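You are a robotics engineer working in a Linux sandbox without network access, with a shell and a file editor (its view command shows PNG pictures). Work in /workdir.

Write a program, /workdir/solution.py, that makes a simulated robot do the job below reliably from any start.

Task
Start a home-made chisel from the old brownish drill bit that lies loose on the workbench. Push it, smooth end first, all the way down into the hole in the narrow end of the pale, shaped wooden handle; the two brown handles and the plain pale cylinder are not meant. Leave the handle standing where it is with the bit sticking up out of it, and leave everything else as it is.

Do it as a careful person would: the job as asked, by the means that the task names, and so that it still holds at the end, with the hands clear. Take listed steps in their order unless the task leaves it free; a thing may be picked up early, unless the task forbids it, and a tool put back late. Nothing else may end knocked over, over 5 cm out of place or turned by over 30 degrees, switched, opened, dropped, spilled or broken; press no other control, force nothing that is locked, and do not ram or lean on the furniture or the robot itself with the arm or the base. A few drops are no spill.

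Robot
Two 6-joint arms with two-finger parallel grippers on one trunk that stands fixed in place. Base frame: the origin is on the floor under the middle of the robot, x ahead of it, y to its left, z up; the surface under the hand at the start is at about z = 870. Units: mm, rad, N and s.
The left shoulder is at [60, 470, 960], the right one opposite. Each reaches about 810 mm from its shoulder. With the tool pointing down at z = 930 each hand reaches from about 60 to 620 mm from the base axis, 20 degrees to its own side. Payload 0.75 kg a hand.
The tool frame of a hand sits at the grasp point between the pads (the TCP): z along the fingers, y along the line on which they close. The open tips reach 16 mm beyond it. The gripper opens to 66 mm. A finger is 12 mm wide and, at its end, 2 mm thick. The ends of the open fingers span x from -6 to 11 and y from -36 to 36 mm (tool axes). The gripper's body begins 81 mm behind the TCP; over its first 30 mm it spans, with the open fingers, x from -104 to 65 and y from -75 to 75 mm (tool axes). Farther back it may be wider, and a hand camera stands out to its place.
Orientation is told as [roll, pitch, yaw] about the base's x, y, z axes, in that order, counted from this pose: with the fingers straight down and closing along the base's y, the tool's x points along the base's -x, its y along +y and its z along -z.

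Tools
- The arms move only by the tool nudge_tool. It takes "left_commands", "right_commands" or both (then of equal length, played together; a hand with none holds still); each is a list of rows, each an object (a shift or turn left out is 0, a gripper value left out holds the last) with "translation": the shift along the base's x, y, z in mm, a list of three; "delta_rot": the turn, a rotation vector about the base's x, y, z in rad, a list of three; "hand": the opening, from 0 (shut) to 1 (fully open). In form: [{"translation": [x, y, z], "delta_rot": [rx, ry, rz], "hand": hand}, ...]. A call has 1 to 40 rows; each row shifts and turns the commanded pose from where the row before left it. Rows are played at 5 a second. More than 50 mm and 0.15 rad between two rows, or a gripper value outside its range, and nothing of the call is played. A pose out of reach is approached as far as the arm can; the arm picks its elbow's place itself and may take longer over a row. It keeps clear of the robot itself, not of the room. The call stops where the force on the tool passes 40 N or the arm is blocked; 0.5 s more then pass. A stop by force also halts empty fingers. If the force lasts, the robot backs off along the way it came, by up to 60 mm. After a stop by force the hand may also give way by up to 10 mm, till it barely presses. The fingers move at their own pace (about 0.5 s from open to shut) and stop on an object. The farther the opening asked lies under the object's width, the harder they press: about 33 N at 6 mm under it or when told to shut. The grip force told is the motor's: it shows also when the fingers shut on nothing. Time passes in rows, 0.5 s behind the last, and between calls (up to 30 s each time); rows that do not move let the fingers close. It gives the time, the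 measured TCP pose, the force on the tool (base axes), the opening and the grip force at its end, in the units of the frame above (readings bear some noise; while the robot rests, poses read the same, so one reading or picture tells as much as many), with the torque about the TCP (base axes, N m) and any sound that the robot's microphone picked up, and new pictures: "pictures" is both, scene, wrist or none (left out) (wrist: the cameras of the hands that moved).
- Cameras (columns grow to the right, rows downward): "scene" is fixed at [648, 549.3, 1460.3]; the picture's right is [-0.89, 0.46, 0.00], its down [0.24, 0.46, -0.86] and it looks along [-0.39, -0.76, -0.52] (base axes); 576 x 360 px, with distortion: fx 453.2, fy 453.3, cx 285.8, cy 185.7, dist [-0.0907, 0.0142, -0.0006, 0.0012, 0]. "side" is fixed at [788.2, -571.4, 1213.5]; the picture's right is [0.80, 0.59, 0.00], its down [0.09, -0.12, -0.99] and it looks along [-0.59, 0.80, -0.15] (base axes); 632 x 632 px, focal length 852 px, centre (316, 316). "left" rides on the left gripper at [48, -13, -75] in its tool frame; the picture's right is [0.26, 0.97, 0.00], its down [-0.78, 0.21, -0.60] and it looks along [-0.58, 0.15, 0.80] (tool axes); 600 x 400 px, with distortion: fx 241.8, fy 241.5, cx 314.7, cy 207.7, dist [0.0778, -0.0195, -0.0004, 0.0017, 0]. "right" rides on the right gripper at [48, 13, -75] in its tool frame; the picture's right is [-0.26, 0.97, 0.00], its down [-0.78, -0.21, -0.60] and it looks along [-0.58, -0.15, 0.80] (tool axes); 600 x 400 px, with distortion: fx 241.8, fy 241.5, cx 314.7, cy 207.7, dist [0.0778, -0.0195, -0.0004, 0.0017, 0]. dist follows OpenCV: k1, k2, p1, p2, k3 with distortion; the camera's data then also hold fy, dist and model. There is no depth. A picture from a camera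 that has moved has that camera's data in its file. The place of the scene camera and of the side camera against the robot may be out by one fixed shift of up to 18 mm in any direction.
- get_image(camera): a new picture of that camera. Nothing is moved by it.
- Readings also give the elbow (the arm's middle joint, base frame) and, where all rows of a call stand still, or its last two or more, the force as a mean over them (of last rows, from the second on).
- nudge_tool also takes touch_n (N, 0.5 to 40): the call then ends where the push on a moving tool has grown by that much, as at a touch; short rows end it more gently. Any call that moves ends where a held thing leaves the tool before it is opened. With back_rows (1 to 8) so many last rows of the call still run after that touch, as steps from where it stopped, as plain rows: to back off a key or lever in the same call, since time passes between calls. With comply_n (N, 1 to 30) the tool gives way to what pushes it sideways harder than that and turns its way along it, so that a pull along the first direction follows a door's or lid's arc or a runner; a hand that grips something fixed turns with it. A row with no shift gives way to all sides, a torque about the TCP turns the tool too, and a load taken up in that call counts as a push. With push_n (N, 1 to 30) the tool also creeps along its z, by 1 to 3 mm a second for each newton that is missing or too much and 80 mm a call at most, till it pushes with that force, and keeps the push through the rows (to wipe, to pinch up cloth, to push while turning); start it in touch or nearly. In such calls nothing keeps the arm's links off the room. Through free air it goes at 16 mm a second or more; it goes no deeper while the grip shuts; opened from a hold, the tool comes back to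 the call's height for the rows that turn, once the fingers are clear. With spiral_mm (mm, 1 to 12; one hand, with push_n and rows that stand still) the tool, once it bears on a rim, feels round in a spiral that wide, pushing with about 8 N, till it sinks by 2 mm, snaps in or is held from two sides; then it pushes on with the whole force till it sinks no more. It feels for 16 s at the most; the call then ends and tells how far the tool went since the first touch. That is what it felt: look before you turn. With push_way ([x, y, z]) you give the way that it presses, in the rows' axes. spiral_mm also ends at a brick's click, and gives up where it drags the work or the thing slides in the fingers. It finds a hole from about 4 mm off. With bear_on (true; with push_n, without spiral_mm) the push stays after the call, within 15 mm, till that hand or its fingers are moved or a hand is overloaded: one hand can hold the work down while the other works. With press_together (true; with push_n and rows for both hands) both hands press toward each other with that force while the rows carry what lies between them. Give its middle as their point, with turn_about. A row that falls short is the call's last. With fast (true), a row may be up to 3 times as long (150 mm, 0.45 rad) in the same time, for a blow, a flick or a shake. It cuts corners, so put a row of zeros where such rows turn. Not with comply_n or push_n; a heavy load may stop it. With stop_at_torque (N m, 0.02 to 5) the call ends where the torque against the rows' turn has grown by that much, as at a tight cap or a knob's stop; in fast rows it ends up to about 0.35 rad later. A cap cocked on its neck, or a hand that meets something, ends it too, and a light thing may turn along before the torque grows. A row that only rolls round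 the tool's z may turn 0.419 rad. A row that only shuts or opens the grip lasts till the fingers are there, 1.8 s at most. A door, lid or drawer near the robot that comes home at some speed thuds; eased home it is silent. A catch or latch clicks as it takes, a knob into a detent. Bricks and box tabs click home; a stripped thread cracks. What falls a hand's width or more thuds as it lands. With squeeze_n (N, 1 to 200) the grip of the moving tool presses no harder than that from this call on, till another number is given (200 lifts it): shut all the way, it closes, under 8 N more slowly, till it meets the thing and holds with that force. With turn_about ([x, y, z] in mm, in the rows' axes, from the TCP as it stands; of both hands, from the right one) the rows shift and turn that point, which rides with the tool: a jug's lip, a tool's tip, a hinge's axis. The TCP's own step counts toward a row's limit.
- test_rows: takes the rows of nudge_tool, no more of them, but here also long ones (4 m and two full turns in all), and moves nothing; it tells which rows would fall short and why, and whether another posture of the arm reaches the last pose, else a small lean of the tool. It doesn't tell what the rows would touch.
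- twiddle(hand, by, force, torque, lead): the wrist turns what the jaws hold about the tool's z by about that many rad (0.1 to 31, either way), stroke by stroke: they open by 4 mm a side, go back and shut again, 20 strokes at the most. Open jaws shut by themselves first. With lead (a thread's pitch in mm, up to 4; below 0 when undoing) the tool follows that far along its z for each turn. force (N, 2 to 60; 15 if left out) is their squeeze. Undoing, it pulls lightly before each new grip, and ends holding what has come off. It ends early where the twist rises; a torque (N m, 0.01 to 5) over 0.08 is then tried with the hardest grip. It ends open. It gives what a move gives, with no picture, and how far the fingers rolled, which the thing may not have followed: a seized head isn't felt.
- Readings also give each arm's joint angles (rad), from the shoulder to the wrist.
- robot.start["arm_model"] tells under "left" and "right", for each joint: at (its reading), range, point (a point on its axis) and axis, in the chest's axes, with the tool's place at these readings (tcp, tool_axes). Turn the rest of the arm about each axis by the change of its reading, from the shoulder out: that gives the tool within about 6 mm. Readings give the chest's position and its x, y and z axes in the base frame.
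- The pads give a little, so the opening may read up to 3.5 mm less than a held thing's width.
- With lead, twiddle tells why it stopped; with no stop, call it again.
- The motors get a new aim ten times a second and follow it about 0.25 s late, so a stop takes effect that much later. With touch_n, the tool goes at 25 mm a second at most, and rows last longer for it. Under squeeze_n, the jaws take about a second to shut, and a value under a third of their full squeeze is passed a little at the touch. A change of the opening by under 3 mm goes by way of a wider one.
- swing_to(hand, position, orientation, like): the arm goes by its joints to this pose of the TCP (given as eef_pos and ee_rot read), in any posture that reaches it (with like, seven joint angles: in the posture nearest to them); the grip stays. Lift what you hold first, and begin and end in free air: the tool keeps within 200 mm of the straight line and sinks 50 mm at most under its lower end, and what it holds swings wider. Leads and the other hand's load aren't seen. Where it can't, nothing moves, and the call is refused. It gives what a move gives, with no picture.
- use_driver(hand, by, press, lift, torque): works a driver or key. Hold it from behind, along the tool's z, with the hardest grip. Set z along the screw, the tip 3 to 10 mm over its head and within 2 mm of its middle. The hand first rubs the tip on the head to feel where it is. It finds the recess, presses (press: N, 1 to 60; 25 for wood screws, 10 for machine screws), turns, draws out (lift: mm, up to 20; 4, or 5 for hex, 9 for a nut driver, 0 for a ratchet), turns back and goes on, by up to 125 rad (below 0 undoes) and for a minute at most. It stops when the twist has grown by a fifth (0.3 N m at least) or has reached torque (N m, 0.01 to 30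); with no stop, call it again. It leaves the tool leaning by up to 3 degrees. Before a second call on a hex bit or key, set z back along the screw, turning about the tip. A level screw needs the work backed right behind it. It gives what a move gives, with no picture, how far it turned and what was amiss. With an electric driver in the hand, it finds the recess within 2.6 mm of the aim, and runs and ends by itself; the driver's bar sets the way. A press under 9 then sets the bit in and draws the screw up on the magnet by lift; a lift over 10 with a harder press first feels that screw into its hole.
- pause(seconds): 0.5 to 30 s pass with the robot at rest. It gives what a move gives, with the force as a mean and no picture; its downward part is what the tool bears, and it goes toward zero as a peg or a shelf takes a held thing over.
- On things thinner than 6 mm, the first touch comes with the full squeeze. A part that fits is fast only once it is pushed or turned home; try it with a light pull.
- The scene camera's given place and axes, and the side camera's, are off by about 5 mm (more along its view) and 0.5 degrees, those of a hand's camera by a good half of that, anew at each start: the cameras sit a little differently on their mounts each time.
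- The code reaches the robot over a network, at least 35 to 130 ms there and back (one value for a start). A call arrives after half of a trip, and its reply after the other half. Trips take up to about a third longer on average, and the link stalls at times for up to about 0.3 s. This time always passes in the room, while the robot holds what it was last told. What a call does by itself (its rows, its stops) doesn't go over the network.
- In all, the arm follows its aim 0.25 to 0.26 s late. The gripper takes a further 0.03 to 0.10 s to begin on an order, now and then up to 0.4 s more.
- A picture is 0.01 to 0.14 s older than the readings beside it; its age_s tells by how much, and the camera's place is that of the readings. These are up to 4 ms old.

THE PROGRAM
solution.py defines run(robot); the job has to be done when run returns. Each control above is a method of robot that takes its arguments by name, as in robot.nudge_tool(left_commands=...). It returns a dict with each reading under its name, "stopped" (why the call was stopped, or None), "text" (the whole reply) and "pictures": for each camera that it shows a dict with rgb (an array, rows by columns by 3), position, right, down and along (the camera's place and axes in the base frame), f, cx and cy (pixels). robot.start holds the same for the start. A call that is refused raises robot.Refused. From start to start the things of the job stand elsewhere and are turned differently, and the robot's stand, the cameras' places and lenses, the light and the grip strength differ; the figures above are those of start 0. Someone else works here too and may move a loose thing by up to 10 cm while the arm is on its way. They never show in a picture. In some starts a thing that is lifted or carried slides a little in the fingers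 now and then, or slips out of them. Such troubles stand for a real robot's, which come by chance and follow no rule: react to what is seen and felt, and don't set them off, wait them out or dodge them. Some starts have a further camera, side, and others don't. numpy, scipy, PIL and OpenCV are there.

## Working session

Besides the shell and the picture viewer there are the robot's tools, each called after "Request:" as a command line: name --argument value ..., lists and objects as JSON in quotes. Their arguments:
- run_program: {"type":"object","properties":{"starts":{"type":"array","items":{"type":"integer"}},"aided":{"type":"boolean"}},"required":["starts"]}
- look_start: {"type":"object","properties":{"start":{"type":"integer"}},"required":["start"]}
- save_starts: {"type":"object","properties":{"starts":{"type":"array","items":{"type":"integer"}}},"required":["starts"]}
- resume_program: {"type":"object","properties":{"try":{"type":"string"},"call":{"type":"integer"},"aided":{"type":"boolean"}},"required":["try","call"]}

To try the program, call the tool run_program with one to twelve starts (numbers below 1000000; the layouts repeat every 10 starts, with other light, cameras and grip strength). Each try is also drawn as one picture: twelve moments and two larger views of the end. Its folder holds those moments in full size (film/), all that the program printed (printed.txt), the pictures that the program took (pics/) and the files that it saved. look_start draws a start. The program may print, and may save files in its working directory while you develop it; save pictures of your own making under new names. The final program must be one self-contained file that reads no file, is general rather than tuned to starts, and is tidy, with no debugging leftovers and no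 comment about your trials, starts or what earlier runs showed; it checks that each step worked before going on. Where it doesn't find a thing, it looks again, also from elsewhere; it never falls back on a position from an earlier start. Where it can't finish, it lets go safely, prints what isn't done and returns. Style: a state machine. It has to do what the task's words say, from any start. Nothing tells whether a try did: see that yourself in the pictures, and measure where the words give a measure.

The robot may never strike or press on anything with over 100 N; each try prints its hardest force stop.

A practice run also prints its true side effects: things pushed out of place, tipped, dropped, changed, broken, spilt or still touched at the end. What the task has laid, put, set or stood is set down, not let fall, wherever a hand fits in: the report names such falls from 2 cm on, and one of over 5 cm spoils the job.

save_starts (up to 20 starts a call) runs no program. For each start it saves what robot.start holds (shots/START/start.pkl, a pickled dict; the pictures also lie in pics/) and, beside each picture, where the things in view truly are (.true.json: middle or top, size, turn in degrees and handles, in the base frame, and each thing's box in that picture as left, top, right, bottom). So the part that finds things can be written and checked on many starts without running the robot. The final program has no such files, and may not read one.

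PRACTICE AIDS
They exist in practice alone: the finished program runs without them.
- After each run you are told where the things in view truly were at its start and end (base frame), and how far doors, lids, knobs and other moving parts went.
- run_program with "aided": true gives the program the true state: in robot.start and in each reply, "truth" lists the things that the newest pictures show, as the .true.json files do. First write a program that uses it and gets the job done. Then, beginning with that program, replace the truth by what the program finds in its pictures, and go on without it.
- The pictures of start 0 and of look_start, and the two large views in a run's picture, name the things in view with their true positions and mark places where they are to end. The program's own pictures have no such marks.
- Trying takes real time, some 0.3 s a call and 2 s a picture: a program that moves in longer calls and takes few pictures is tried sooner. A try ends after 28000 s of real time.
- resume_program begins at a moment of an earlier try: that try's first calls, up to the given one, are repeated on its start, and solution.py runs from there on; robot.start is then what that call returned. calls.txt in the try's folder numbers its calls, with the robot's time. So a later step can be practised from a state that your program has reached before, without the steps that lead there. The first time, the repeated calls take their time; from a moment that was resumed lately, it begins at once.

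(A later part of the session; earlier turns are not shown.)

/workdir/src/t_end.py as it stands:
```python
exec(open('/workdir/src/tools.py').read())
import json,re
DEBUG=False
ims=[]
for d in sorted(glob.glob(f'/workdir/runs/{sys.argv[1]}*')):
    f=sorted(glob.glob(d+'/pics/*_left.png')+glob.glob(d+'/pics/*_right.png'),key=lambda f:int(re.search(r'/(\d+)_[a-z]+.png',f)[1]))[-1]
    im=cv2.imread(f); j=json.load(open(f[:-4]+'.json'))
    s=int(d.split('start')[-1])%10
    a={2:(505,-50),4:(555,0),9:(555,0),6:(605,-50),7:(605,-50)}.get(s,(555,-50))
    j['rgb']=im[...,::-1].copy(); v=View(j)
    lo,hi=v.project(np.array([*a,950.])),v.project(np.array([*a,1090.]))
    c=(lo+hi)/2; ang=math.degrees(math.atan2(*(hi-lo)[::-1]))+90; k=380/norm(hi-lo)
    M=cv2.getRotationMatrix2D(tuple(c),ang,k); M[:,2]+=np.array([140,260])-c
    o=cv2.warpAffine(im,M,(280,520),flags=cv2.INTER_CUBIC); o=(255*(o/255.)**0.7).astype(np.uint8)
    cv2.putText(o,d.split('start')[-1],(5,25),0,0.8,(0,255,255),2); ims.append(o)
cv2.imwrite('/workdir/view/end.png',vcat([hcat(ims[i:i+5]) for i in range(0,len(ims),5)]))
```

Request:
run_program --starts '[210,211,212,213,214,215,216,217,218,219]' --aided false

```text
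start 210: the program ran to its end; ended at 181 s after 137 calls; force stops 0; side effects: none; picture: runs/025_start210/film.png
truly, at the start (base frame, mm): old drill bit middle [371.0, 70.0, 874.0], turned -27.0 degrees; ash chisel handle bore top [555.0, -50.0, 970.0], turned -90.0 degrees; cherry chisel handle middle [560.0, -130.0, 940.0], turned -90.0 degrees; ash chisel handle middle [555.0, -50.0, 940.0], turned -90.0 degrees; walnut chisel handle middle [560.0, 30.0, 940.0], turned -90.0 degrees; brass ferrule middle [545.0, 120.0, 877.0], turned -90.0 degrees; copper ferrule middle [540.0, 170.0, 877.0], turned -90.0 degrees; right eye shield middle [670.0, 115.0, 1099.0], turned to -0.0 degrees (shut 0.0, open 70.0); thick drill bit middle [565.0, 288.0, 939.0], turned 124.0 degrees; boring jig thumbscrew middle [581.0, -310.0, 1004.0], turned to 0.0 degrees (shut 0.0, open 900.0); medium drill bit middle [565.0, 330.0, 936.0], turned 93.0 degrees; spare handle blank middle [670.0, -50.0, 940.0], turned -90.0 degrees
truly, at the end (base frame, mm): old drill bit middle [555.0, -50.0, 1025.0], turned 76.0 degrees; ash chisel handle bore top [555.0, -50.0, 970.0], turned -90.0 degrees; boring jig thumbscrew middle [581.0, -310.0, 1004.0], turned to 0.0 degrees (shut 0.0, open 900.0); cherry chisel handle middle [560.0, -130.0, 940.0], turned -90.0 degrees; boring jig shoe middle [637.0, -310.0, 1004.0], slid to 0.0 (shut 0.0, open 5.0); walnut chisel handle middle [560.0, 30.0, 940.0], turned -90.0 degrees; ash chisel handle middle [555.0, -50.0, 940.0], turned -90.0 degrees; drill press chuck middle [660.0, -310.0, 1293.0], turned to 0.0 degrees (shut 0.0, open 360.0); right eye shield middle [670.0, 115.0, 1099.0], turned to -0.0 degrees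 (shut 0.0, open 70.0); spare handle blank middle [670.0, -50.0, 940.0], turned -90.0 degrees; brass ferrule middle [545.0, 120.0, 877.0], turned -90.0 degrees; copper ferrule middle [540.0, 170.0, 877.0], turned -90.0 degrees; foam wax pad middle [680.0, -135.0, 883.0]; lid middle [810.0, -145.0, 1080.0], turned -90.0 degrees; drill press feed lever middle [710.0, -218.0, 1410.0], turned to -0.0 degrees (shut 0.0, open 130.0); thick drill bit middle [565.0, 288.0, 939.0], turned 124.0 degrees
truly, parts that move: right eye shield turns from 0 (shut) to 70 (open) degrees: -0 at the start, -0 to -0 on the way, -0 at the end; boring jig thumbscrew turns from 0 (shut) to 900 (open) degrees: 0 at the start, 0 to 0 on the way, 0 at the end; boring jig shoe slides from 0 (shut) to 5 (open) mm: 0 at the start, 0 to 0 on the way, 0 at the end; drill press chuck turns from 0 (shut) to 360 (open) degrees: 0 at the start, 0 to 0 on the way, 0 at the end; grinder switch turns from -15 (shut) to 15 (open) degrees: -15 at the start, -15 to -15 on the way, -15 at the end; grinding wheels turns from 0 (shut) to 360 (open) degrees: 0 at the start, 0 to 0 on the way, 0 at the end; drill press feed lever turns from 0 (shut) to 130 (open) degrees: -0 at the start, -0 to -0 on the way, -0 at the end
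Done: the bit is seated in the pale handle.

start 211: the program ran to its end; ended at 190 s after 140 calls; force stops 0; side effects: none; picture: runs/025_start211/film.png
truly, at the start (base frame, mm): old drill bit middle [465.0, 138.0, 874.0], turned 65.0 degrees; ash chisel handle bore top [555.0, -50.0, 970.0], turned -90.0 degrees; thick drill bit middle [565.0, 288.0, 939.0], turned 124.0 degrees; cherry chisel handle middle [560.0, -130.0, 940.0], turned -90.0 degrees; ash chisel handle middle [555.0, -50.0, 940.0], turned -90.0 degrees; copper ferrule middle [540.0, 170.0, 877.0], turned -90.0 degrees; medium drill bit middle [565.0, 330.0, 936.0], turned 93.0 degrees; brass ferrule middle [545.0, 120.0, 877.0], turned -90.0 degrees; walnut chisel handle middle [560.0, 30.0, 940.0], turned -90.0 degrees; right eye shield middle [670.0, 115.0, 1099.0], turned to -0.0 degrees (shut 0.0, open 70.0); thin drill bit middle [565.0, 372.0, 927.0], turned -84.0 degrees; boring jig thumbscrew middle [581.0, -310.0, 1004.0], turned to 0.0 degrees (shut 0.0, open 900.0); drill bit block middle [565.0, 330.0, 888.0], turned -90.0 degrees; left eye shield middle [670.0, 385.0, 1099.0], turned to -0.0 degrees (shut 0.0, open 70.0); boring jig shoe middle [637.0, -310.0, 1004.0], slid to 0.0 (shut 0.0, open 5.0)
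truly, at the end (base frame, mm): old drill bit middle [556.0, -49.0, 1025.0], turned 170.0 degrees; ash chisel handle bore top [555.0, -50.0, 970.0], turned -90.0 degrees; boring jig thumbscrew middle [581.0, -310.0, 1004.0], turned to 0.0 degrees (shut 0.0, open 900.0); cherry chisel handle middle [560.0, -130.0, 940.0], turned -90.0 degrees; walnut chisel handle middle [560.0, 30.0, 940.0], turned -90.0 degrees; ash chisel handle middle [555.0, -50.0, 940.0], turned -90.0 degrees; boring jig shoe middle [637.0, -310.0, 1004.0], slid to 0.0 (shut 0.0, open 5.0); right eye shield middle [670.0, 115.0, 1099.0], turned to -0.0 degrees (shut 0.0, open 70.0); drill press chuck middle [660.0, -310.0, 1293.0], turned to 0.0 degrees (shut 0.0, open 360.0); brass ferrule middle [545.0, 120.0, 877.0], turned -90.0 degrees; copper ferrule middle [540.0, 170.0, 877.0], turned -90.0 degrees; spare handle blank middle [670.0, -50.0, 940.0], turned -90.0 degrees; foam wax pad middle [680.0, -135.0, 883.0]; lid middle [810.0, -145.0, 1080.0], turned -90.0 degrees; thick drill bit middle [565.0, 288.0, 939.0], turned 124.0 degrees; drill press feed lever middle [710.0, -218.0, 1410.0], turned to -0.0 degrees (shut 0.0, open 130.0)
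truly, parts that move: right eye shield turns from 0 (shut) to 70 (open) degrees: -0 at the start, -0 to -0 on the way, -0 at the end; boring jig thumbscrew turns from 0 (shut) to 900 (open) degrees: 0 at the start, 0 to 0 on the way, 0 at the end; left eye shield turns from 0 (shut) to 70 (open) degrees: -0 at the start, -0 to -0 on the way, -0 at the end; boring jig shoe slides from 0 (shut) to 5 (open) mm: 0 at the start, 0 to 0 on the way, 0 at the end; drill press chuck turns from 0 (shut) to 360 (open) degrees: 0 at the start, 0 to 0 on the way, 0 at the end; grinder switch turns from -15 (shut) to 15 (open) degrees: -15 at the start, -15 to -15 on the way, -15 at the end; grinding wheels turns from 0 (shut) to 360 (open) degrees: 0 at the start, 0 to 0 on the way, 0 at the end; drill press feed lever turns from 0 (shut) to 130 (open) degrees: -0 at the start, -0 to -0 on the way, -0 at the end
Done: the bit is seated in the pale handle.

start 212: the program ran to its end; ended at 234 s after 177 calls; force stops 0; side effects: none; picture: runs/025_start212/film.png
truly, at the start (base frame, mm): old drill bit middle [312.0, -44.0, 874.0], turned -21.0 degrees; ash chisel handle bore top [505.0, -50.0, 970.0], turned -90.0 degrees; cherry chisel handle middle [510.0, -130.0, 940.0], turned -90.0 degrees; walnut chisel handle middle [510.0, 30.0, 940.0], turned -90.0 degrees; ash chisel handle middle [505.0, -50.0, 940.0], turned -90.0 degrees; right eye shield middle [621.0, 115.0, 1099.0], turned to -0.0 degrees (shut 0.0, open 70.0); brass ferrule middle [495.0, 120.0, 877.0], turned -90.0 degrees; copper ferrule middle [490.0, 170.0, 877.0], turned -90.0 degrees; boring jig thumbscrew middle [531.0, -310.0, 1004.0], turned to 0.0 degrees (shut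 0.0, open 900.0); thick drill bit middle [515.0, 288.0, 939.0], turned 124.0 degrees; medium drill bit middle [515.0, 330.0, 936.0], turned 93.0 degrees; boring jig shoe middle [586.0, -310.0, 1004.0], slid to 0.0 (shut 0.0, open 5.0); drill press chuck middle [610.0, -310.0, 1293.0], turned to 0.0 degrees (shut 0.0, open 360.0); spare handle blank middle [620.0, -50.0, 940.0], turned -90.0 degrees; drill bit block middle [515.0, 330.0, 888.0], turned -90.0 degrees; thin drill bit middle [515.0, 372.0, 927.0], turned -84.0 degrees
truly, at the end (base frame, mm): old drill bit middle [506.0, -51.0, 1025.0], turned -125.0 degrees; ash chisel handle bore top [505.0, -50.0, 970.0], turned -90.0 degrees; right eye shield middle [621.0, 115.0, 1099.0], turned to -0.0 degrees (shut 0.0, open 70.0); walnut chisel handle middle [510.0, 30.0, 940.0], turned -90.0 degrees; cherry chisel handle middle [510.0, -130.0, 940.0], turned -90.0 degrees; ash chisel handle middle [505.0, -50.0, 940.0], turned -90.0 degrees; brass ferrule middle [495.0, 120.0, 877.0], turned -90.0 degrees; copper ferrule middle [490.0, 170.0, 877.0], turned -90.0 degrees; spare handle blank middle [620.0, -50.0, 940.0], turned -90.0 degrees; boring jig thumbscrew middle [531.0, -310.0, 1004.0], turned to 0.0 degrees (shut 0.0, open 900.0); thick drill bit middle [515.0, 288.0, 939.0], turned 124.0 degrees; boring jig shoe middle [586.0, -310.0, 1004.0], slid to 0.0 (shut 0.0, open 5.0); medium drill bit middle [515.0, 330.0, 936.0], turned 93.0 degrees; grinder switch middle [626.0, 250.0, 908.0], turned to -15.0 degrees (shut -15.0, open 15.0); grinding wheels middle [710.0, 250.0, 1020.0], turned to 0.0 degrees (shut 0.0, open 360.0); drill bit block middle [515.0, 330.0, 888.0], turned -90.0 degrees
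truly, parts that move: right eye shield turns from 0 (shut) to 70 (open) degrees: -0 at the start, -0 to -0 on the way, -0 at the end; boring jig thumbscrew turns from 0 (shut) to 900 (open) degrees: 0 at the start, 0 to 0 on the way, 0 at the end; boring jig shoe slides from 0 (shut) to 5 (open) mm: 0 at the start, 0 to 0 on the way, 0 at the end; drill press chuck turns from 0 (shut) to 360 (open) degrees: 0 at the start, 0 to 0 on the way, 0 at the end; left eye shield turns from 0 (shut) to 70 (open) degrees: -0 at the start, -0 to -0 on the way, -0 at the end; grinder switch turns from -15 (shut) to 15 (open) degrees: -15 at the start, -15 to -15 on the way, -15 at the end; grinding wheels turns from 0 (shut) to 360 (open) degrees: 0 at the start, 0 to 0 on the way, 0 at the end
missed: the bit did not go down into the hole
Done: the bit is seated in the pale handle.

start 213: the program ran to its end; ended at 173 s after 131 calls; force stops 0; side effects: none; picture: runs/025_start213/film.png
truly, at the start (base frame, mm): old drill bit middle [371.0, 87.0, 874.0], turned 47.0 degrees; ash chisel handle bore top [555.0, -50.0, 970.0], turned -90.0 degrees; thick drill bit middle [565.0, 288.0, 939.0], turned 124.0 degrees; copper ferrule middle [540.0, 170.0, 877.0], turned -90.0 degrees; medium drill bit middle [565.0, 330.0, 936.0], turned 93.0 degrees; cherry chisel handle middle [560.0, -130.0, 940.0], turned -90.0 degrees; brass ferrule middle [545.0, 120.0, 877.0], turned -90.0 degrees; walnut chisel handle middle [560.0, 30.0, 940.0], turned -90.0 degrees; right eye shield middle [671.0, 115.0, 1099.0], turned to -0.0 degrees (shut 0.0, open 70.0); ash chisel handle middle [555.0, -50.0, 940.0], turned -90.0 degrees; thin drill bit middle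 [565.0, 372.0, 927.0], turned -84.0 degrees; drill bit block middle [565.0, 330.0, 888.0], turned -90.0 degrees; boring jig thumbscrew middle [581.0, -310.0, 1004.0], turned to 0.0 degrees (shut 0.0, open 900.0); left eye shield middle [671.0, 385.0, 1099.0], turned to -0.0 degrees (shut 0.0, open 70.0)
truly, at the end (base frame, mm): old drill bit middle [556.0, -50.0, 1025.0], turned -22.0 degrees; ash chisel handle bore top [555.0, -50.0, 970.0], turned -90.0 degrees; boring jig thumbscrew middle [581.0, -310.0, 1004.0], turned to 0.0 degrees (shut 0.0, open 900.0); cherry chisel handle middle [560.0, -130.0, 940.0], turned -90.0 degrees; boring jig shoe middle [636.0, -310.0, 1004.0], slid to 0.0 (shut 0.0, open 5.0); walnut chisel handle middle [560.0, 30.0, 940.0], turned -90.0 degrees; ash chisel handle middle [555.0, -50.0, 940.0], turned -90.0 degrees; drill press chuck middle [660.0, -310.0, 1293.0], turned to 0.0 degrees (shut 0.0, open 360.0); right eye shield middle [671.0, 115.0, 1099.0], turned to -0.0 degrees (shut 0.0, open 70.0); spare handle blank middle [670.0, -50.0, 940.0], turned -90.0 degrees; brass ferrule middle [545.0, 120.0, 877.0], turned -90.0 degrees; foam wax pad middle [680.0, -135.0, 883.0]; copper ferrule middle [540.0, 170.0, 877.0], turned -90.0 degrees; drill press switch middle [606.0, -310.0, 1418.0], turned to -15.0 degrees (shut -15.0, open 15.0); drill press quill middle [660.0, -310.0, 1398.0], slid to -0.0 (shut 0.0, open 86.0); drill press feed lever middle [710.0, -218.0, 1410.0], turned to -0.0 degrees (shut 0.0, open 130.0)
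truly, parts that move: right eye shield turns from 0 (shut) to 70 (open) degrees: -0 at the start, -0 to -0 on the way, -0 at the end; boring jig thumbscrew turns from 0 (shut) to 900 (open) degrees: 0 at the start, 0 to 0 on the way, 0 at the end; left eye shield turns from 0 (shut) to 70 (open) degrees: -0 at the start, -0 to -0 on the way, -0 at the end; boring jig shoe slides from 0 (shut) to 5 (open) mm: 0 at the start, 0 to 0 on the way, 0 at the end; drill press chuck turns from 0 (shut) to 360 (open) degrees: 0 at the start, 0 to 0 on the way, 0 at the end; drill press switch turns from -15 (shut) to 15 (open) degrees: -15 at the start, -15 to -15 on the way, -15 at the end; grinder switch turns from -15 (shut) to 15 (open) degrees: -15 at the start, -15 to -15 on the way, -15 at the end; drill press quill slides from 0 (shut) to 86 (open) mm: -0 at the start, -0 to -0 on the way, -0 at the end
Done: the bit is seated in the pale handle.

start 214: the program ran to its end; ended at 231 s after 168 calls; force stops 0; side effects: none; picture: runs/025_start214/film.png
truly, at the start (base frame, mm): old drill bit middle [359.0, 91.0, 874.0], turned 117.0 degrees; ash chisel handle bore top [555.0, 0.0, 970.0], turned -90.0 degrees; walnut chisel handle middle [560.0, 80.0, 940.0], turned -90.0 degrees; cherry chisel handle middle [560.0, -80.0, 940.0], turned -90.0 degrees; copper ferrule middle [540.0, 220.0, 877.0], turned -90.0 degrees; brass ferrule middle [545.0, 170.0, 877.0], turned -90.0 degrees; thick drill bit middle [565.0, 338.0, 939.0], turned 124.0 degrees; right eye shield middle [671.0, 165.0, 1099.0], turned to -0.0 degrees (shut 0.0, open 70.0); ash chisel handle middle [555.0, 0.0, 940.0], turned -90.0 degrees; boring jig thumbscrew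 middle [581.0, -260.0, 1004.0], turned to 0.0 degrees (shut 0.0, open 900.0); medium drill bit middle [565.0, 380.0, 936.0], turned 93.0 degrees; thin drill bit middle [565.0, 422.0, 927.0], turned -84.0 degrees; drill bit block middle [565.0, 380.0, 888.0], turned -90.0 degrees; boring jig shoe middle [636.0, -260.0, 1004.0], slid to 0.0 (shut 0.0, open 5.0); left eye shield middle [671.0, 435.0, 1099.0], turned to -0.0 degrees (shut 0.0, open 70.0)
truly, at the end (base frame, mm): old drill bit middle [557.0, 0.0, 1025.0], turned 48.0 degrees; ash chisel handle bore top [555.0, 0.0, 970.0], turned -90.0 degrees; boring jig thumbscrew middle [581.0, -260.0, 1004.0], turned to 0.0 degrees (shut 0.0, open 900.0); cherry chisel handle middle [560.0, -80.0, 940.0], turned -90.0 degrees; boring jig shoe middle [636.0, -260.0, 1004.0], slid to 0.0 (shut 0.0, open 5.0); walnut chisel handle middle [560.0, 80.0, 940.0], turned -90.0 degrees; ash chisel handle middle [555.0, 0.0, 940.0], turned -90.0 degrees; drill press chuck middle [660.0, -260.0, 1293.0], turned to 0.0 degrees (shut 0.0, open 360.0); spare handle blank middle [670.0, 0.0, 940.0], turned -90.0 degrees; right eye shield middle [671.0, 165.0, 1099.0], turned to -0.0 degrees (shut 0.0, open 70.0); lid middle [810.0, -95.0, 1080.0], turned -90.0 degrees; foam wax pad middle [680.0, -85.0, 883.0]; brass ferrule middle [545.0, 170.0, 877.0], turned -90.0 degrees; copper ferrule middle [540.0, 220.0, 877.0], turned -90.0 degrees; drill press quill middle [660.0, -260.0, 1398.0], slid to -0.0 (shut 0.0, open 86.0); water bottle middle [810.0, -95.0, 976.0], turned -90.0 degrees
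truly, parts that move: right eye shield turns from 0 (shut) to 70 (open) degrees: -0 at the start, -0 to -0 on the way, -0 at the end; boring jig thumbscrew turns from 0 (shut) to 900 (open) degrees: 0 at the start, 0 to 0 on the way, 0 at the end; boring jig shoe slides from 0 (shut) to 5 (open) mm: 0 at the start, 0 to 0 on the way, 0 at the end; left eye shield turns from 0 (shut) to 70 (open) degrees: -0 at the start, -0 to -0 on the way, -0 at the end; drill press chuck turns from 0 (shut) to 360 (open) degrees: 0 at the start, 0 to 0 on the way, 0 at the end; drill press quill slides from 0 (shut) to 86 (open) mm: -0 at the start, -0 to -0 on the way, -0 at the end; drill press feed lever turns from 0 (shut) to 130 (open) degrees: -0 at the start, -0 to -0 on the way, -0 at the end; grinding wheels turns from 0 (shut) to 360 (open) degrees: 0 at the start, 0 to 0 on the way, 0 at the end
Done: the bit is seated in the pale handle.

start 215: the program ran to its end; ended at 199 s after 147 calls; force stops 0; side effects: none; picture: runs/025_start215/film.png
truly, at the start (base frame, mm): old drill bit middle [392.0, 68.0, 874.0], turned 78.0 degrees; ash chisel handle bore top [555.0, -50.0, 970.0], turned -90.0 degrees; cherry chisel handle middle [560.0, -130.0, 940.0], turned -90.0 degrees; walnut chisel handle middle [560.0, 30.0, 940.0], turned -90.0 degrees; ash chisel handle middle [555.0, -50.0, 940.0], turned -90.0 degrees; brass ferrule middle [545.0, 120.0, 877.0], turned -90.0 degrees; copper ferrule middle [540.0, 170.0, 877.0], turned -90.0 degrees; boring jig thumbscrew middle [581.0, -310.0, 1004.0], turned to 0.0 degrees (shut 0.0, open 900.0); right eye shield middle [670.0, 115.0, 1099.0], turned to -0.0 degrees (shut 0.0, open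 70.0); thick drill bit middle [565.0, 288.0, 939.0], turned 124.0 degrees; medium drill bit middle [565.0, 330.0, 936.0], turned 93.0 degrees; boring jig shoe middle [637.0, -310.0, 1004.0], slid to 0.0 (shut 0.0, open 5.0); drill bit block middle [565.0, 330.0, 888.0], turned -90.0 degrees; thin drill bit middle [565.0, 372.0, 927.0], turned -84.0 degrees
truly, at the end (base frame, mm): old drill bit middle [555.0, -52.0, 1025.0], turned 83.0 degrees; ash chisel handle bore top [555.0, -50.0, 970.0], turned -90.0 degrees; boring jig thumbscrew middle [581.0, -310.0, 1004.0], turned to 0.0 degrees (shut 0.0, open 900.0); cherry chisel handle middle [560.0, -130.0, 940.0], turned -90.0 degrees; walnut chisel handle middle [560.0, 30.0, 940.0], turned -90.0 degrees; ash chisel handle middle [555.0, -50.0, 940.0], turned -90.0 degrees; boring jig shoe middle [637.0, -310.0, 1004.0], slid to 0.0 (shut 0.0, open 5.0); right eye shield middle [670.0, 115.0, 1099.0], turned to -0.0 degrees (shut 0.0, open 70.0); drill press chuck middle [660.0, -310.0, 1293.0], turned to 0.0 degrees (shut 0.0, open 360.0); brass ferrule middle [545.0, 120.0, 877.0], turned -90.0 degrees; spare handle blank middle [670.0, -50.0, 940.0], turned -90.0 degrees; copper ferrule middle [540.0, 170.0, 877.0], turned -90.0 degrees; foam wax pad middle [680.0, -135.0, 883.0]; lid middle [810.0, -145.0, 1080.0], turned -90.0 degrees; thick drill bit middle [565.0, 288.0, 939.0], turned 124.0 degrees; drill press feed lever middle [710.0, -218.0, 1410.0], turned to -0.0 degrees (shut 0.0, open 130.0)
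truly, parts that move: boring jig thumbscrew turns from 0 (shut) to 900 (open) degrees: 0 at the start, 0 to 0 on the way, 0 at the end; right eye shield turns from 0 (shut) to 70 (open) degrees: -0 at the start, -0 to -0 on the way, -0 at the end; boring jig shoe slides from 0 (shut) to 5 (open) mm: 0 at the start, 0 to 0 on the way, 0 at the end; drill press chuck turns from 0 (shut) to 360 (open) degrees: 0 at the start, 0 to 0 on the way, 0 at the end; grinder switch turns from -15 (shut) to 15 (open) degrees: -15 at the start, -15 to -15 on the way, -15 at the end; drill press feed lever turns from 0 (shut) to 130 (open) degrees: -0 at the start, -0 to -0 on the way, -0 at the end
Done: the bit is seated in the pale handle.

start 216: the program ran to its end; ended at 232 s after 179 calls; force stops 0; side effects: none; picture: runs/025_start216/film.png
truly, at the start (base frame, mm): old drill bit middle [501.0, -57.0, 874.0], turned 102.0 degrees; ash chisel handle bore top [605.0, -50.0, 970.0], turned -90.0 degrees; cherry chisel handle middle [610.0, -130.0, 940.0], turned -90.0 degrees; boring jig thumbscrew middle [631.0, -310.0, 1004.0], turned to 0.0 degrees (shut 0.0, open 900.0); walnut chisel handle middle [610.0, 30.0, 940.0], turned -90.0 degrees; ash chisel handle middle [605.0, -50.0, 940.0], turned -90.0 degrees; brass ferrule middle [595.0, 120.0, 877.0], turned -90.0 degrees; copper ferrule middle [590.0, 170.0, 877.0], turned -90.0 degrees; right eye shield middle [721.0, 115.0, 1099.0], turned to -0.0 degrees (shut 0.0, open 70.0); boring jig shoe middle [686.0, -310.0, 1004.0], slid to 0.0 (shut 0.0, open 5.0); thick drill bit middle [615.0, 288.0, 939.0], turned 124.0 degrees
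truly, at the end (base frame, mm): old drill bit middle [604.0, -49.0, 1025.0], turned -120.0 degrees; ash chisel handle bore top [605.0, -50.0, 970.0], turned -90.0 degrees; right eye shield middle [721.0, 115.0, 1099.0], turned to -0.0 degrees (shut 0.0, open 70.0); walnut chisel handle middle [610.0, 30.0, 940.0], turned -90.0 degrees; ash chisel handle middle [605.0, -50.0, 940.0], turned -90.0 degrees; cherry chisel handle middle [610.0, -130.0, 940.0], turned -90.0 degrees; brass ferrule middle [595.0, 120.0, 877.0], turned -90.0 degrees; copper ferrule middle [590.0, 170.0, 877.0], turned -90.0 degrees; spare handle blank middle [720.0, -50.0, 940.0], turned -90.0 degrees; thick drill bit middle [615.0, 288.0, 939.0], turned 124.0 degrees; boring jig thumbscrew middle [631.0, -310.0, 1004.0], turned to 0.0 degrees (shut 0.0, open 900.0); grinding wheels middle [810.0, 250.0, 1020.0], turned to 0.0 degrees (shut 0.0, open 360.0); medium drill bit middle [615.0, 330.0, 936.0], turned 93.0 degrees; grinder switch middle [726.0, 250.0, 908.0], turned to -15.0 degrees (shut -15.0, open 15.0); boring jig shoe middle [686.0, -310.0, 1004.0], slid to 0.0 (shut 0.0, open 5.0); left eye shield middle [721.0, 385.0, 1099.0], turned to -0.0 degrees (shut 0.0, open 70.0)
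truly, parts that move: boring jig thumbscrew turns from 0 (shut) to 900 (open) degrees: 0 at the start, 0 to 0 on the way, 0 at the end; right eye shield turns from 0 (shut) to 70 (open) degrees: -0 at the start, -0 to -0 on the way, -0 at the end; boring jig shoe slides from 0 (shut) to 5 (open) mm: 0 at the start, 0 to 0 on the way, 0 at the end; left eye shield turns from 0 (shut) to 70 (open) degrees: -0 at the start, -0 to -0 on the way, -0 at the end; drill press chuck turns from 0 (shut) to 360 (open) degrees: 0 at the start, 0 to 0 on the way, 0 at the end; drill press feed lever turns from 0 (shut) to 130 (open) degrees: -0 at the start, -0 to -0 on the way, -0 at the end; grinder switch turns from -15 (shut) to 15 (open) degrees: -15 at the start, -15 to -15 on the way, -15 at the end; grinding wheels turns from 0 (shut) to 360 (open) degrees: 0 at the start, 0 to 0 on the way, 0 at the end
pick: the bit has left the fingers
withdraw: stopped in row 1 (right hand): the held thing left the tool; the commanded pose is now the measured one
Done: the bit is seated in the pale handle.

start 217: the program ran to its end; ended at 264 s after 169 calls; force stops 0; side effects: none; picture: runs/025_start217/film.png
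truly, at the start (base frame, mm): old drill bit middle [360.0, 6.0, 874.0], turned 24.0 degrees; ash chisel handle bore top [605.0, -50.0, 970.0], turned -90.0 degrees; cherry chisel handle middle [610.0, -130.0, 940.0], turned -90.0 degrees; walnut chisel handle middle [610.0, 30.0, 940.0], turned -90.0 degrees; ash chisel handle middle [605.0, -50.0, 940.0], turned -90.0 degrees; copper ferrule middle [590.0, 170.0, 877.0], turned -90.0 degrees; brass ferrule middle [595.0, 120.0, 877.0], turned -90.0 degrees; boring jig thumbscrew middle [631.0, -310.0, 1004.0], turned to 0.0 degrees (shut 0.0, open 900.0); thick drill bit middle [615.0, 288.0, 939.0], turned 124.0 degrees
truly, at the end (base frame, mm): old drill bit middle [605.0, -50.0, 1025.0], turned -54.0 degrees; ash chisel handle bore top [605.0, -50.0, 970.0], turned -90.0 degrees; cherry chisel handle middle [610.0, -130.0, 940.0], turned -90.0 degrees; ash chisel handle middle [605.0, -50.0, 940.0], turned -90.0 degrees; walnut chisel handle middle [610.0, 30.0, 940.0], turned -90.0 degrees; right eye shield middle [720.0, 115.0, 1099.0], turned to -0.0 degrees (shut 0.0, open 70.0); spare handle blank middle [720.0, -50.0, 940.0], turned -90.0 degrees; drill press chuck middle [710.0, -310.0, 1293.0], turned to 0.0 degrees (shut 0.0, open 360.0); brass ferrule middle [595.0, 120.0, 877.0], turned -90.0 degrees; foam wax pad middle [730.0, -135.0, 883.0]; copper ferrule middle [590.0, 170.0, 877.0], turned -90.0 degrees; thick drill bit middle [615.0, 288.0, 939.0], turned 124.0 degrees; drill press switch middle [656.0, -310.0, 1418.0], turned to -15.0 degrees (shut -15.0, open 15.0); water bottle middle [860.0, -145.0, 976.0], turned -90.0 degrees; drill press quill middle [710.0, -310.0, 1398.0],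 slid to -0.0 (shut 0.0, open 86.0); drill press feed lever middle [760.0, -218.0, 1410.0], turned to -0.0 degrees (shut 0.0, open 130.0)
truly, parts that move: boring jig thumbscrew turns from 0 (shut) to 900 (open) degrees: 0 at the start, 0 to 0 on the way, 0 at the end; left eye shield turns from 0 (shut) to 70 (open) degrees: -0 at the start, -0 to -0 on the way, -0 at the end; drill press chuck turns from 0 (shut) to 360 (open) degrees: 0 at the start, 0 to 0 on the way, 0 at the end; right eye shield turns from 0 (shut) to 70 (open) degrees: -0 at the start, -0 to -0 on the way, -0 at the end; grinder switch turns from -15 (shut) to 15 (open) degrees: -15 at the start, -15 to -15 on the way, -15 at the end; grinding wheels turns from 0 (shut) to 360 (open) degrees: 0 at the start, 0 to 0 on the way, 0 at the end; drill press switch turns from -15 (shut) to 15 (open) degrees: -15 at the start, -15 to -15 on the way, -15 at the end; drill press quill slides from 0 (shut) to 86 (open) mm: -0 at the start, -0 to -0 on the way, -0 at the end
Done: the bit is seated in the pale handle.

start 218: the program ran to its end; ended at 239 s after 187 calls; force stops 0; side effects: none; picture: runs/025_start218/film.png
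truly, at the start (base frame, mm): old drill bit middle [351.0, 157.0, 874.0], turned 179.0 degrees; ash chisel handle bore top [555.0, -50.0, 970.0], turned -90.0 degrees; cherry chisel handle middle [560.0, -130.0, 940.0], turned -90.0 degrees; ash chisel handle middle [555.0, -50.0, 940.0], turned -90.0 degrees; walnut chisel handle middle [560.0, 30.0, 940.0], turned -90.0 degrees; brass ferrule middle [545.0, 120.0, 877.0], turned -90.0 degrees; copper ferrule middle [540.0, 170.0, 877.0], turned -90.0 degrees; thick drill bit middle [565.0, 288.0, 939.0], turned 124.0 degrees; boring jig thumbscrew middle [581.0, -310.0, 1004.0], turned to 0.0 degrees (shut 0.0, open 900.0); right eye shield middle [671.0, 115.0, 1099.0], turned to -0.0 degrees (shut 0.0, open 70.0); medium drill bit middle [565.0, 330.0, 936.0], turned 93.0 degrees
truly, at the end (base frame, mm): old drill bit middle [555.0, -50.0, 1025.0], turned -20.0 degrees; ash chisel handle bore top [555.0, -50.0, 970.0], turned -90.0 degrees; boring jig thumbscrew middle [581.0, -310.0, 1004.0], turned to 0.0 degrees (shut 0.0, open 900.0); cherry chisel handle middle [560.0, -130.0, 940.0], turned -90.0 degrees; walnut chisel handle middle [560.0, 30.0, 940.0], turned -90.0 degrees; boring jig shoe middle [636.0, -310.0, 1004.0], slid to 0.0 (shut 0.0, open 5.0); ash chisel handle middle [555.0, -50.0, 940.0], turned -90.0 degrees; right eye shield middle [671.0, 115.0, 1099.0], turned to -0.0 degrees (shut 0.0, open 70.0); drill press chuck middle [660.0, -310.0, 1293.0], turned to 0.0 degrees (shut 0.0, open 360.0); brass ferrule middle [545.0, 120.0, 877.0], turned -90.0 degrees; spare handle blank middle [670.0, -50.0, 940.0], turned -90.0 degrees; copper ferrule middle [540.0, 170.0, 877.0], turned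 -90.0 degrees; foam wax pad middle [680.0, -135.0, 883.0]; lid middle [810.0, -145.0, 1080.0], turned -90.0 degrees; thick drill bit middle [565.0, 288.0, 939.0], turned 124.0 degrees; drill press quill middle [660.0, -310.0, 1398.0], slid to -0.0 (shut 0.0, open 86.0)
truly, parts that move: boring jig thumbscrew turns from 0 (shut) to 900 (open) degrees: 0 at the start, 0 to 0 on the way, 0 at the end; right eye shield turns from 0 (shut) to 70 (open) degrees: -0 at the start, -0 to -0 on the way, -0 at the end; boring jig shoe slides from 0 (shut) to 5 (open) mm: 0 at the start, 0 to 0 on the way, 0 at the end; drill press chuck turns from 0 (shut) to 360 (open) degrees: 0 at the start, 0 to 0 on the way, 0 at the end; drill press quill slides from 0 (shut) to 86 (open) mm: -0 at the start, -0 to -0 on the way, -0 at the end; grinder switch turns from -15 (shut) to 15 (open) degrees: -15 at the start, -15 to -15 on the way, -15 at the end; left eye shield turns from 0 (shut) to 70 (open) degrees: -0 at the start, -0 to -0 on the way, -0 at the end; drill press feed lever turns from 0 (shut) to 130 (open) degrees: -0 at the start, -0 to -0 on the way, -0 at the end
missed: the bit did not go down into the hole
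Done: the bit is seated in the pale handle.

start 219: the program ran to its end; ended at 264 s after 182 calls; force stops 0; side effects: none; picture: runs/025_start219/film.png
truly, at the start (base frame, mm): old drill bit middle [471.0, 142.0, 874.0], turned 141.0 degrees; ash chisel handle bore top [555.0, 0.0, 970.0], turned -90.0 degrees; cherry chisel handle middle [560.0, -80.0, 940.0], turned -90.0 degrees; walnut chisel handle middle [560.0, 80.0, 940.0], turned -90.0 degrees; ash chisel handle middle [555.0, 0.0, 940.0], turned -90.0 degrees; copper ferrule middle [540.0, 220.0, 877.0], turned -90.0 degrees; brass ferrule middle [545.0, 170.0, 877.0], turned -90.0 degrees; thick drill bit middle [565.0, 338.0, 939.0], turned 124.0 degrees; right eye shield middle [671.0, 165.0, 1099.0], turned to -0.0 degrees (shut 0.0, open 70.0); medium drill bit middle [565.0, 380.0, 936.0], turned 93.0 degrees; boring jig thumbscrew middle [581.0, -260.0, 1004.0], turned to 0.0 degrees (shut 0.0, open 900.0); thin drill bit middle [565.0, 422.0, 927.0], turned -84.0 degrees; drill bit block middle [565.0, 380.0, 888.0], turned -90.0 degrees; boring jig shoe middle [636.0, -260.0, 1004.0], slid to 0.0 (shut 0.0, open 5.0); left eye shield middle [671.0, 435.0, 1099.0], turned to -0.0 degrees (shut 0.0, open 70.0); spare handle blank middle [670.0, 0.0, 940.0], turned -90.0 degrees
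truly, at the end (base frame, mm): old drill bit middle [555.0, -1.0, 1025.0], turned 102.0 degrees; ash chisel handle bore top [555.0, 0.0, 970.0], turned -90.0 degrees; boring jig thumbscrew middle [581.0, -260.0, 1004.0], turned to 0.0 degrees (shut 0.0, open 900.0); boring jig shoe middle [636.0, -260.0, 1004.0], slid to 0.0 (shut 0.0, open 5.0); cherry chisel handle middle [560.0, -80.0, 940.0], turned -90.0 degrees; ash chisel handle middle [555.0, 0.0, 940.0], turned -90.0 degrees; drill press chuck middle [660.0, -260.0, 1293.0], turned to 0.0 degrees (shut 0.0, open 360.0); walnut chisel handle middle [560.0, 80.0, 940.0], turned -90.0 degrees; right eye shield middle [671.0, 165.0, 1099.0], turned to -0.0 degrees (shut 0.0, open 70.0); spare handle blank middle [670.0, 0.0, 940.0], turned -90.0 degrees; brass ferrule middle [545.0, 170.0, 877.0], turned -90.0 degrees; foam wax pad middle [680.0, -85.0, 883.0]; lid middle [810.0, -95.0, 1080.0], turned -90.0 degrees; copper ferrule middle [540.0, 220.0, 877.0], turned -90.0 degrees; drill press feed lever middle [710.0, -168.0, 1410.0], turned to -0.0 degrees (shut 0.0, open 130.0); water bottle middle [810.0, -95.0, 976.0], turned -90.0 degrees
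truly, parts that move: right eye shield turns from 0 (shut) to 70 (open) degrees: -0 at the start, -0 to -0 on the way, -0 at the end; boring jig thumbscrew turns from 0 (shut) to 900 (open) degrees: 0 at the start, 0 to 0 on the way, 0 at the end; boring jig shoe slides from 0 (shut) to 5 (open) mm: 0 at the start, 0 to 0 on the way, 0 at the end; left eye shield turns from 0 (shut) to 70 (open) degrees: -0 at the start, -0 to -0 on the way, -0 at the end; drill press chuck turns from 0 (shut) to 360 (open) degrees: 0 at the start, 0 to 0 on the way, 0 at the end; grinder switch turns from -15 (shut) to 15 (open) degrees: -15 at the start, -15 to -15 on the way, -15 at the end; grinding wheels turns from 0 (shut) to 360 (open) degrees: 0 at the start, 0 to 0 on the way, 0 at the end; drill press feed lever turns from 0 (shut) to 130 (open) degrees: -0 at the start, -0 to -0 on the way, -0 at the end
pick: the bit has left the fingers
withdraw: stopped in row 1 (left hand): the held thing left the tool; the commanded pose is now the measured one
Done: the bit is seated in the pale handle.
```

```bash
cd /workdir; md5sum solution.py; wc -l solution.py; python3 src/t_end.py 025; ls -la view/end.png
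```

```text
437bac2be065dabedf157653ded8ad21  solution.py
1348 solution.py
-rw-r--r-- 1 agent agent 1768235 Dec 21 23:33 view/end.png
```

View /workdir/view/end.png

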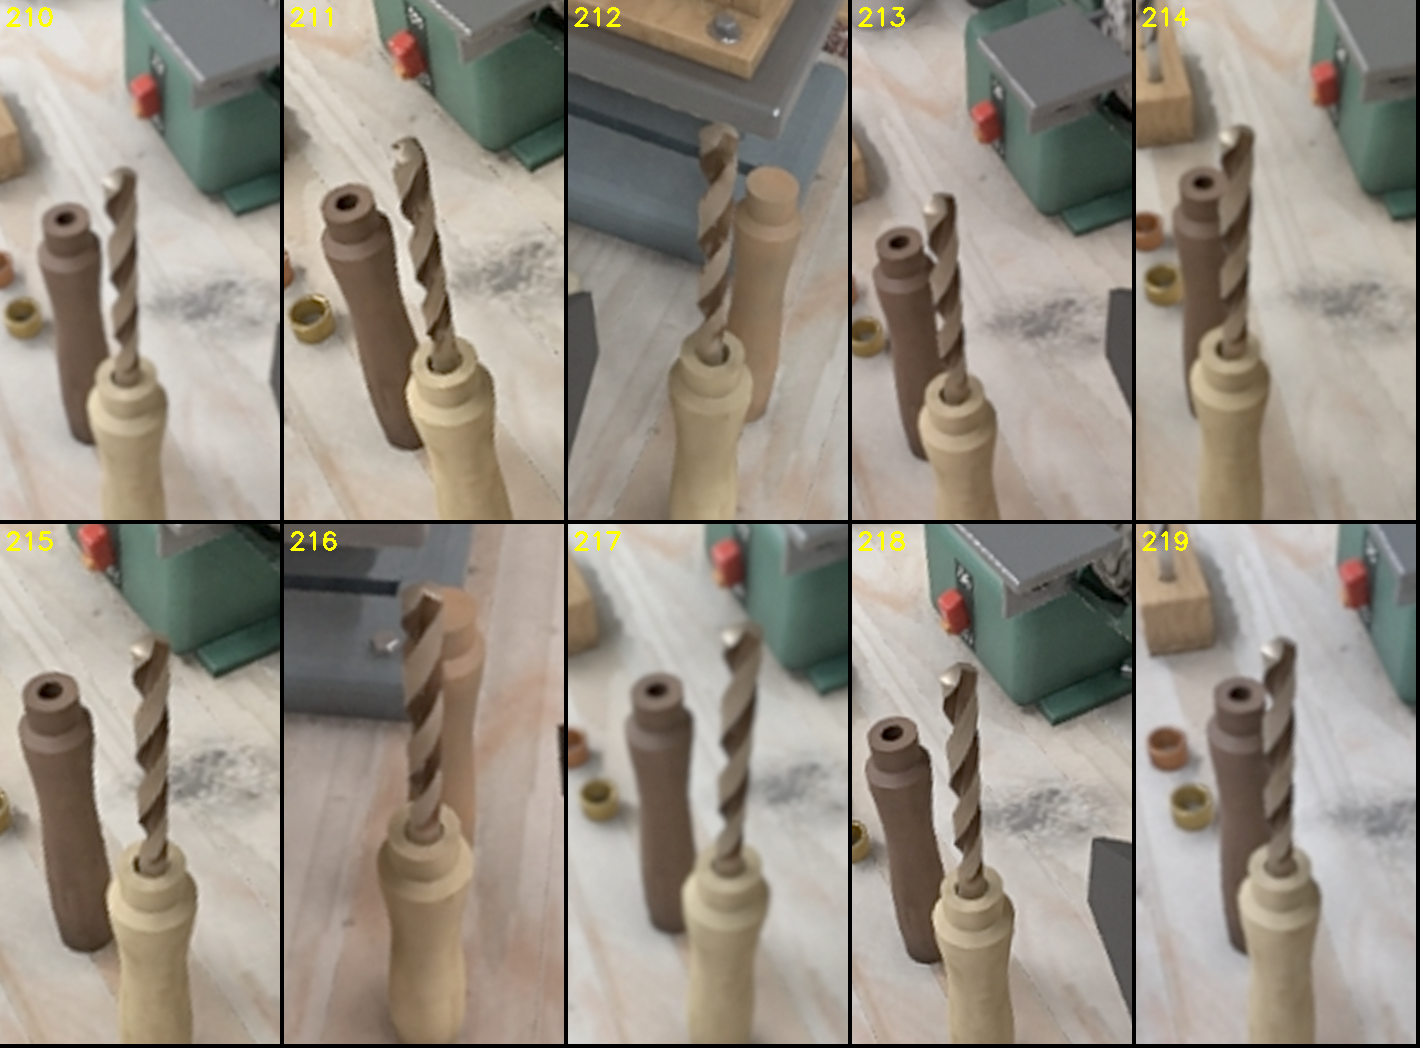

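```bash
cd /workdir; cat src/t_end.py; ls; ls tries 2>/dev/null | tail -30
```

```text
exec(open('/workdir/src/tools.py').read())
import json,re
DEBUG=False
ims=[]
for d in sorted(glob.glob(f'/workdir/runs/{sys.argv[1]}*')):
    f=sorted(glob.glob(d+'/pics/*_left.png')+glob.glob(d+'/pics/*_right.png'),key=lambda f:int(re.search(r'/(\d+)_[a-z]+.png',f)[1]))[-1]
    im=cv2.imread(f); j=json.load(open(f[:-4]+'.json'))
    s=int(d.split('start')[-1])%10
    a={2:(505,-50),4:(555,0),9:(555,0),6:(605,-50),7:(605,-50)}.get(s,(555,-50))
    j['rgb']=im[...,::-1].copy(); v=View(j)
    lo,hi=v.project(np.array([*a,950.])),v.project(np.array([*a,1090.]))
    c=(lo+hi)/2; ang=math.degrees(math.atan2(*(hi-lo)[::-1]))+90; k=380/norm(hi-lo)
    M=cv2.getRotationMatrix2D(tuple(c),ang,k); M[:,2]+=np.array([140,260])-c
    o=cv2.warpAffine(im,M,(280,520),flags=cv2.INTER_CUBIC); o=(255*(o/255.)**0.7).astype(np.uint8)
    cv2.putText(o,d.split('start')[-1],(5,25),0,0.8,(0,255,255),2); ims.append(o)
cv2.imwrite('/workdir/view/end.png',vcat([hcat(ims[i:i+5]) for i in range(0,len(ims),5)]))
dev
pics
runs
shots
solution.py
solution_v1.py.bak
src
start0
summ.py
view
```

```bash
cd /workdir; for d in runs/025*; do echo "== $d"; cat $d/printed.txt | cut -c1-200; done; ls runs/025*210
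```

```text
== runs/025_start210
Done: the bit is seated in the pale handle.
== runs/025_start211
Done: the bit is seated in the pale handle.
== runs/025_start212
missed: the bit did not go down into the hole
Done: the bit is seated in the pale handle.
== runs/025_start213
Done: the bit is seated in the pale handle.
== runs/025_start214
Done: the bit is seated in the pale handle.
== runs/025_start215
Done: the bit is seated in the pale handle.
== runs/025_start216
pick: the bit has left the fingers
withdraw: stopped in row 1 (right hand): the held thing left the tool; the commanded pose is now the measured one
Done: the bit is seated in the pale handle.
== runs/025_start217
Done: the bit is seated in the pale handle.
== runs/025_start218
missed: the bit did not go down into the hole
Done: the bit is seated in the pale handle.
== runs/025_start219
pick: the bit has left the fingers
withdraw: stopped in row 1 (left hand): the held thing left the tool; the commanded pose is now the measured one
Done: the bit is seated in the pale handle.
calls.txt
film
film.png
pics
printed.txt
solution.py
```

```bash
cd /workdir; python3 -m py_compile solution.py && echo compiles; grep -nE "truth|open\(|imread|imwrite|DEBUG|DEV|pickle|json" solution.py; sed -n 1,40p solution.py
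```

```text
compiles
"""Seat the loose drill bit, smooth end first, in the hole of the pale handle.

One hand picks the bit off the bench and holds it upright over the handle. The
other hand's camera looks at bit and handle from two sides, which tells how far
the bit is off the hole however wrong the arms' readings are. The handle stands
free and tips easily, so it is only ever pressed from above.

Units are mm, rad and N, in the base frame unless said otherwise.
"""
import contextlib
import copy
import itertools
import math
import warnings
from collections import Counter
from dataclasses import dataclass

import cv2
import numpy as np
from scipy import ndimage
from scipy.interpolate import PchipInterpolator
from scipy.spatial.distance import cdist
from scipy.spatial.transform import Rotation

BENCH_Z = 870.0
WORK_CENTRE = np.array([450.0, 20.0])

BIT_LENGTH = 114.0
BIT_RADIUS = 4.0
SHANK_LENGTH = 48.0

HANDLE_HEIGHT = 140.0
HANDLE_TOP = BENCH_Z + HANDLE_HEIGHT
HANDLE_RADIUS = 14.5
NECK_RADIUS = 9.5
HOLE_RADIUS = 5.0
HOLE_DEPTH = 42.0
HANDLE_PROFILE = PchipInterpolator(           # radius by height, foot to shoulder
    [0, 15, 35, 55, 75, 90, 105, 118, 125.5],
    [13.0, 13.9, 14.3, 13.6, 12.0, 11.5, 12.2, 13.1, 13.3])
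```

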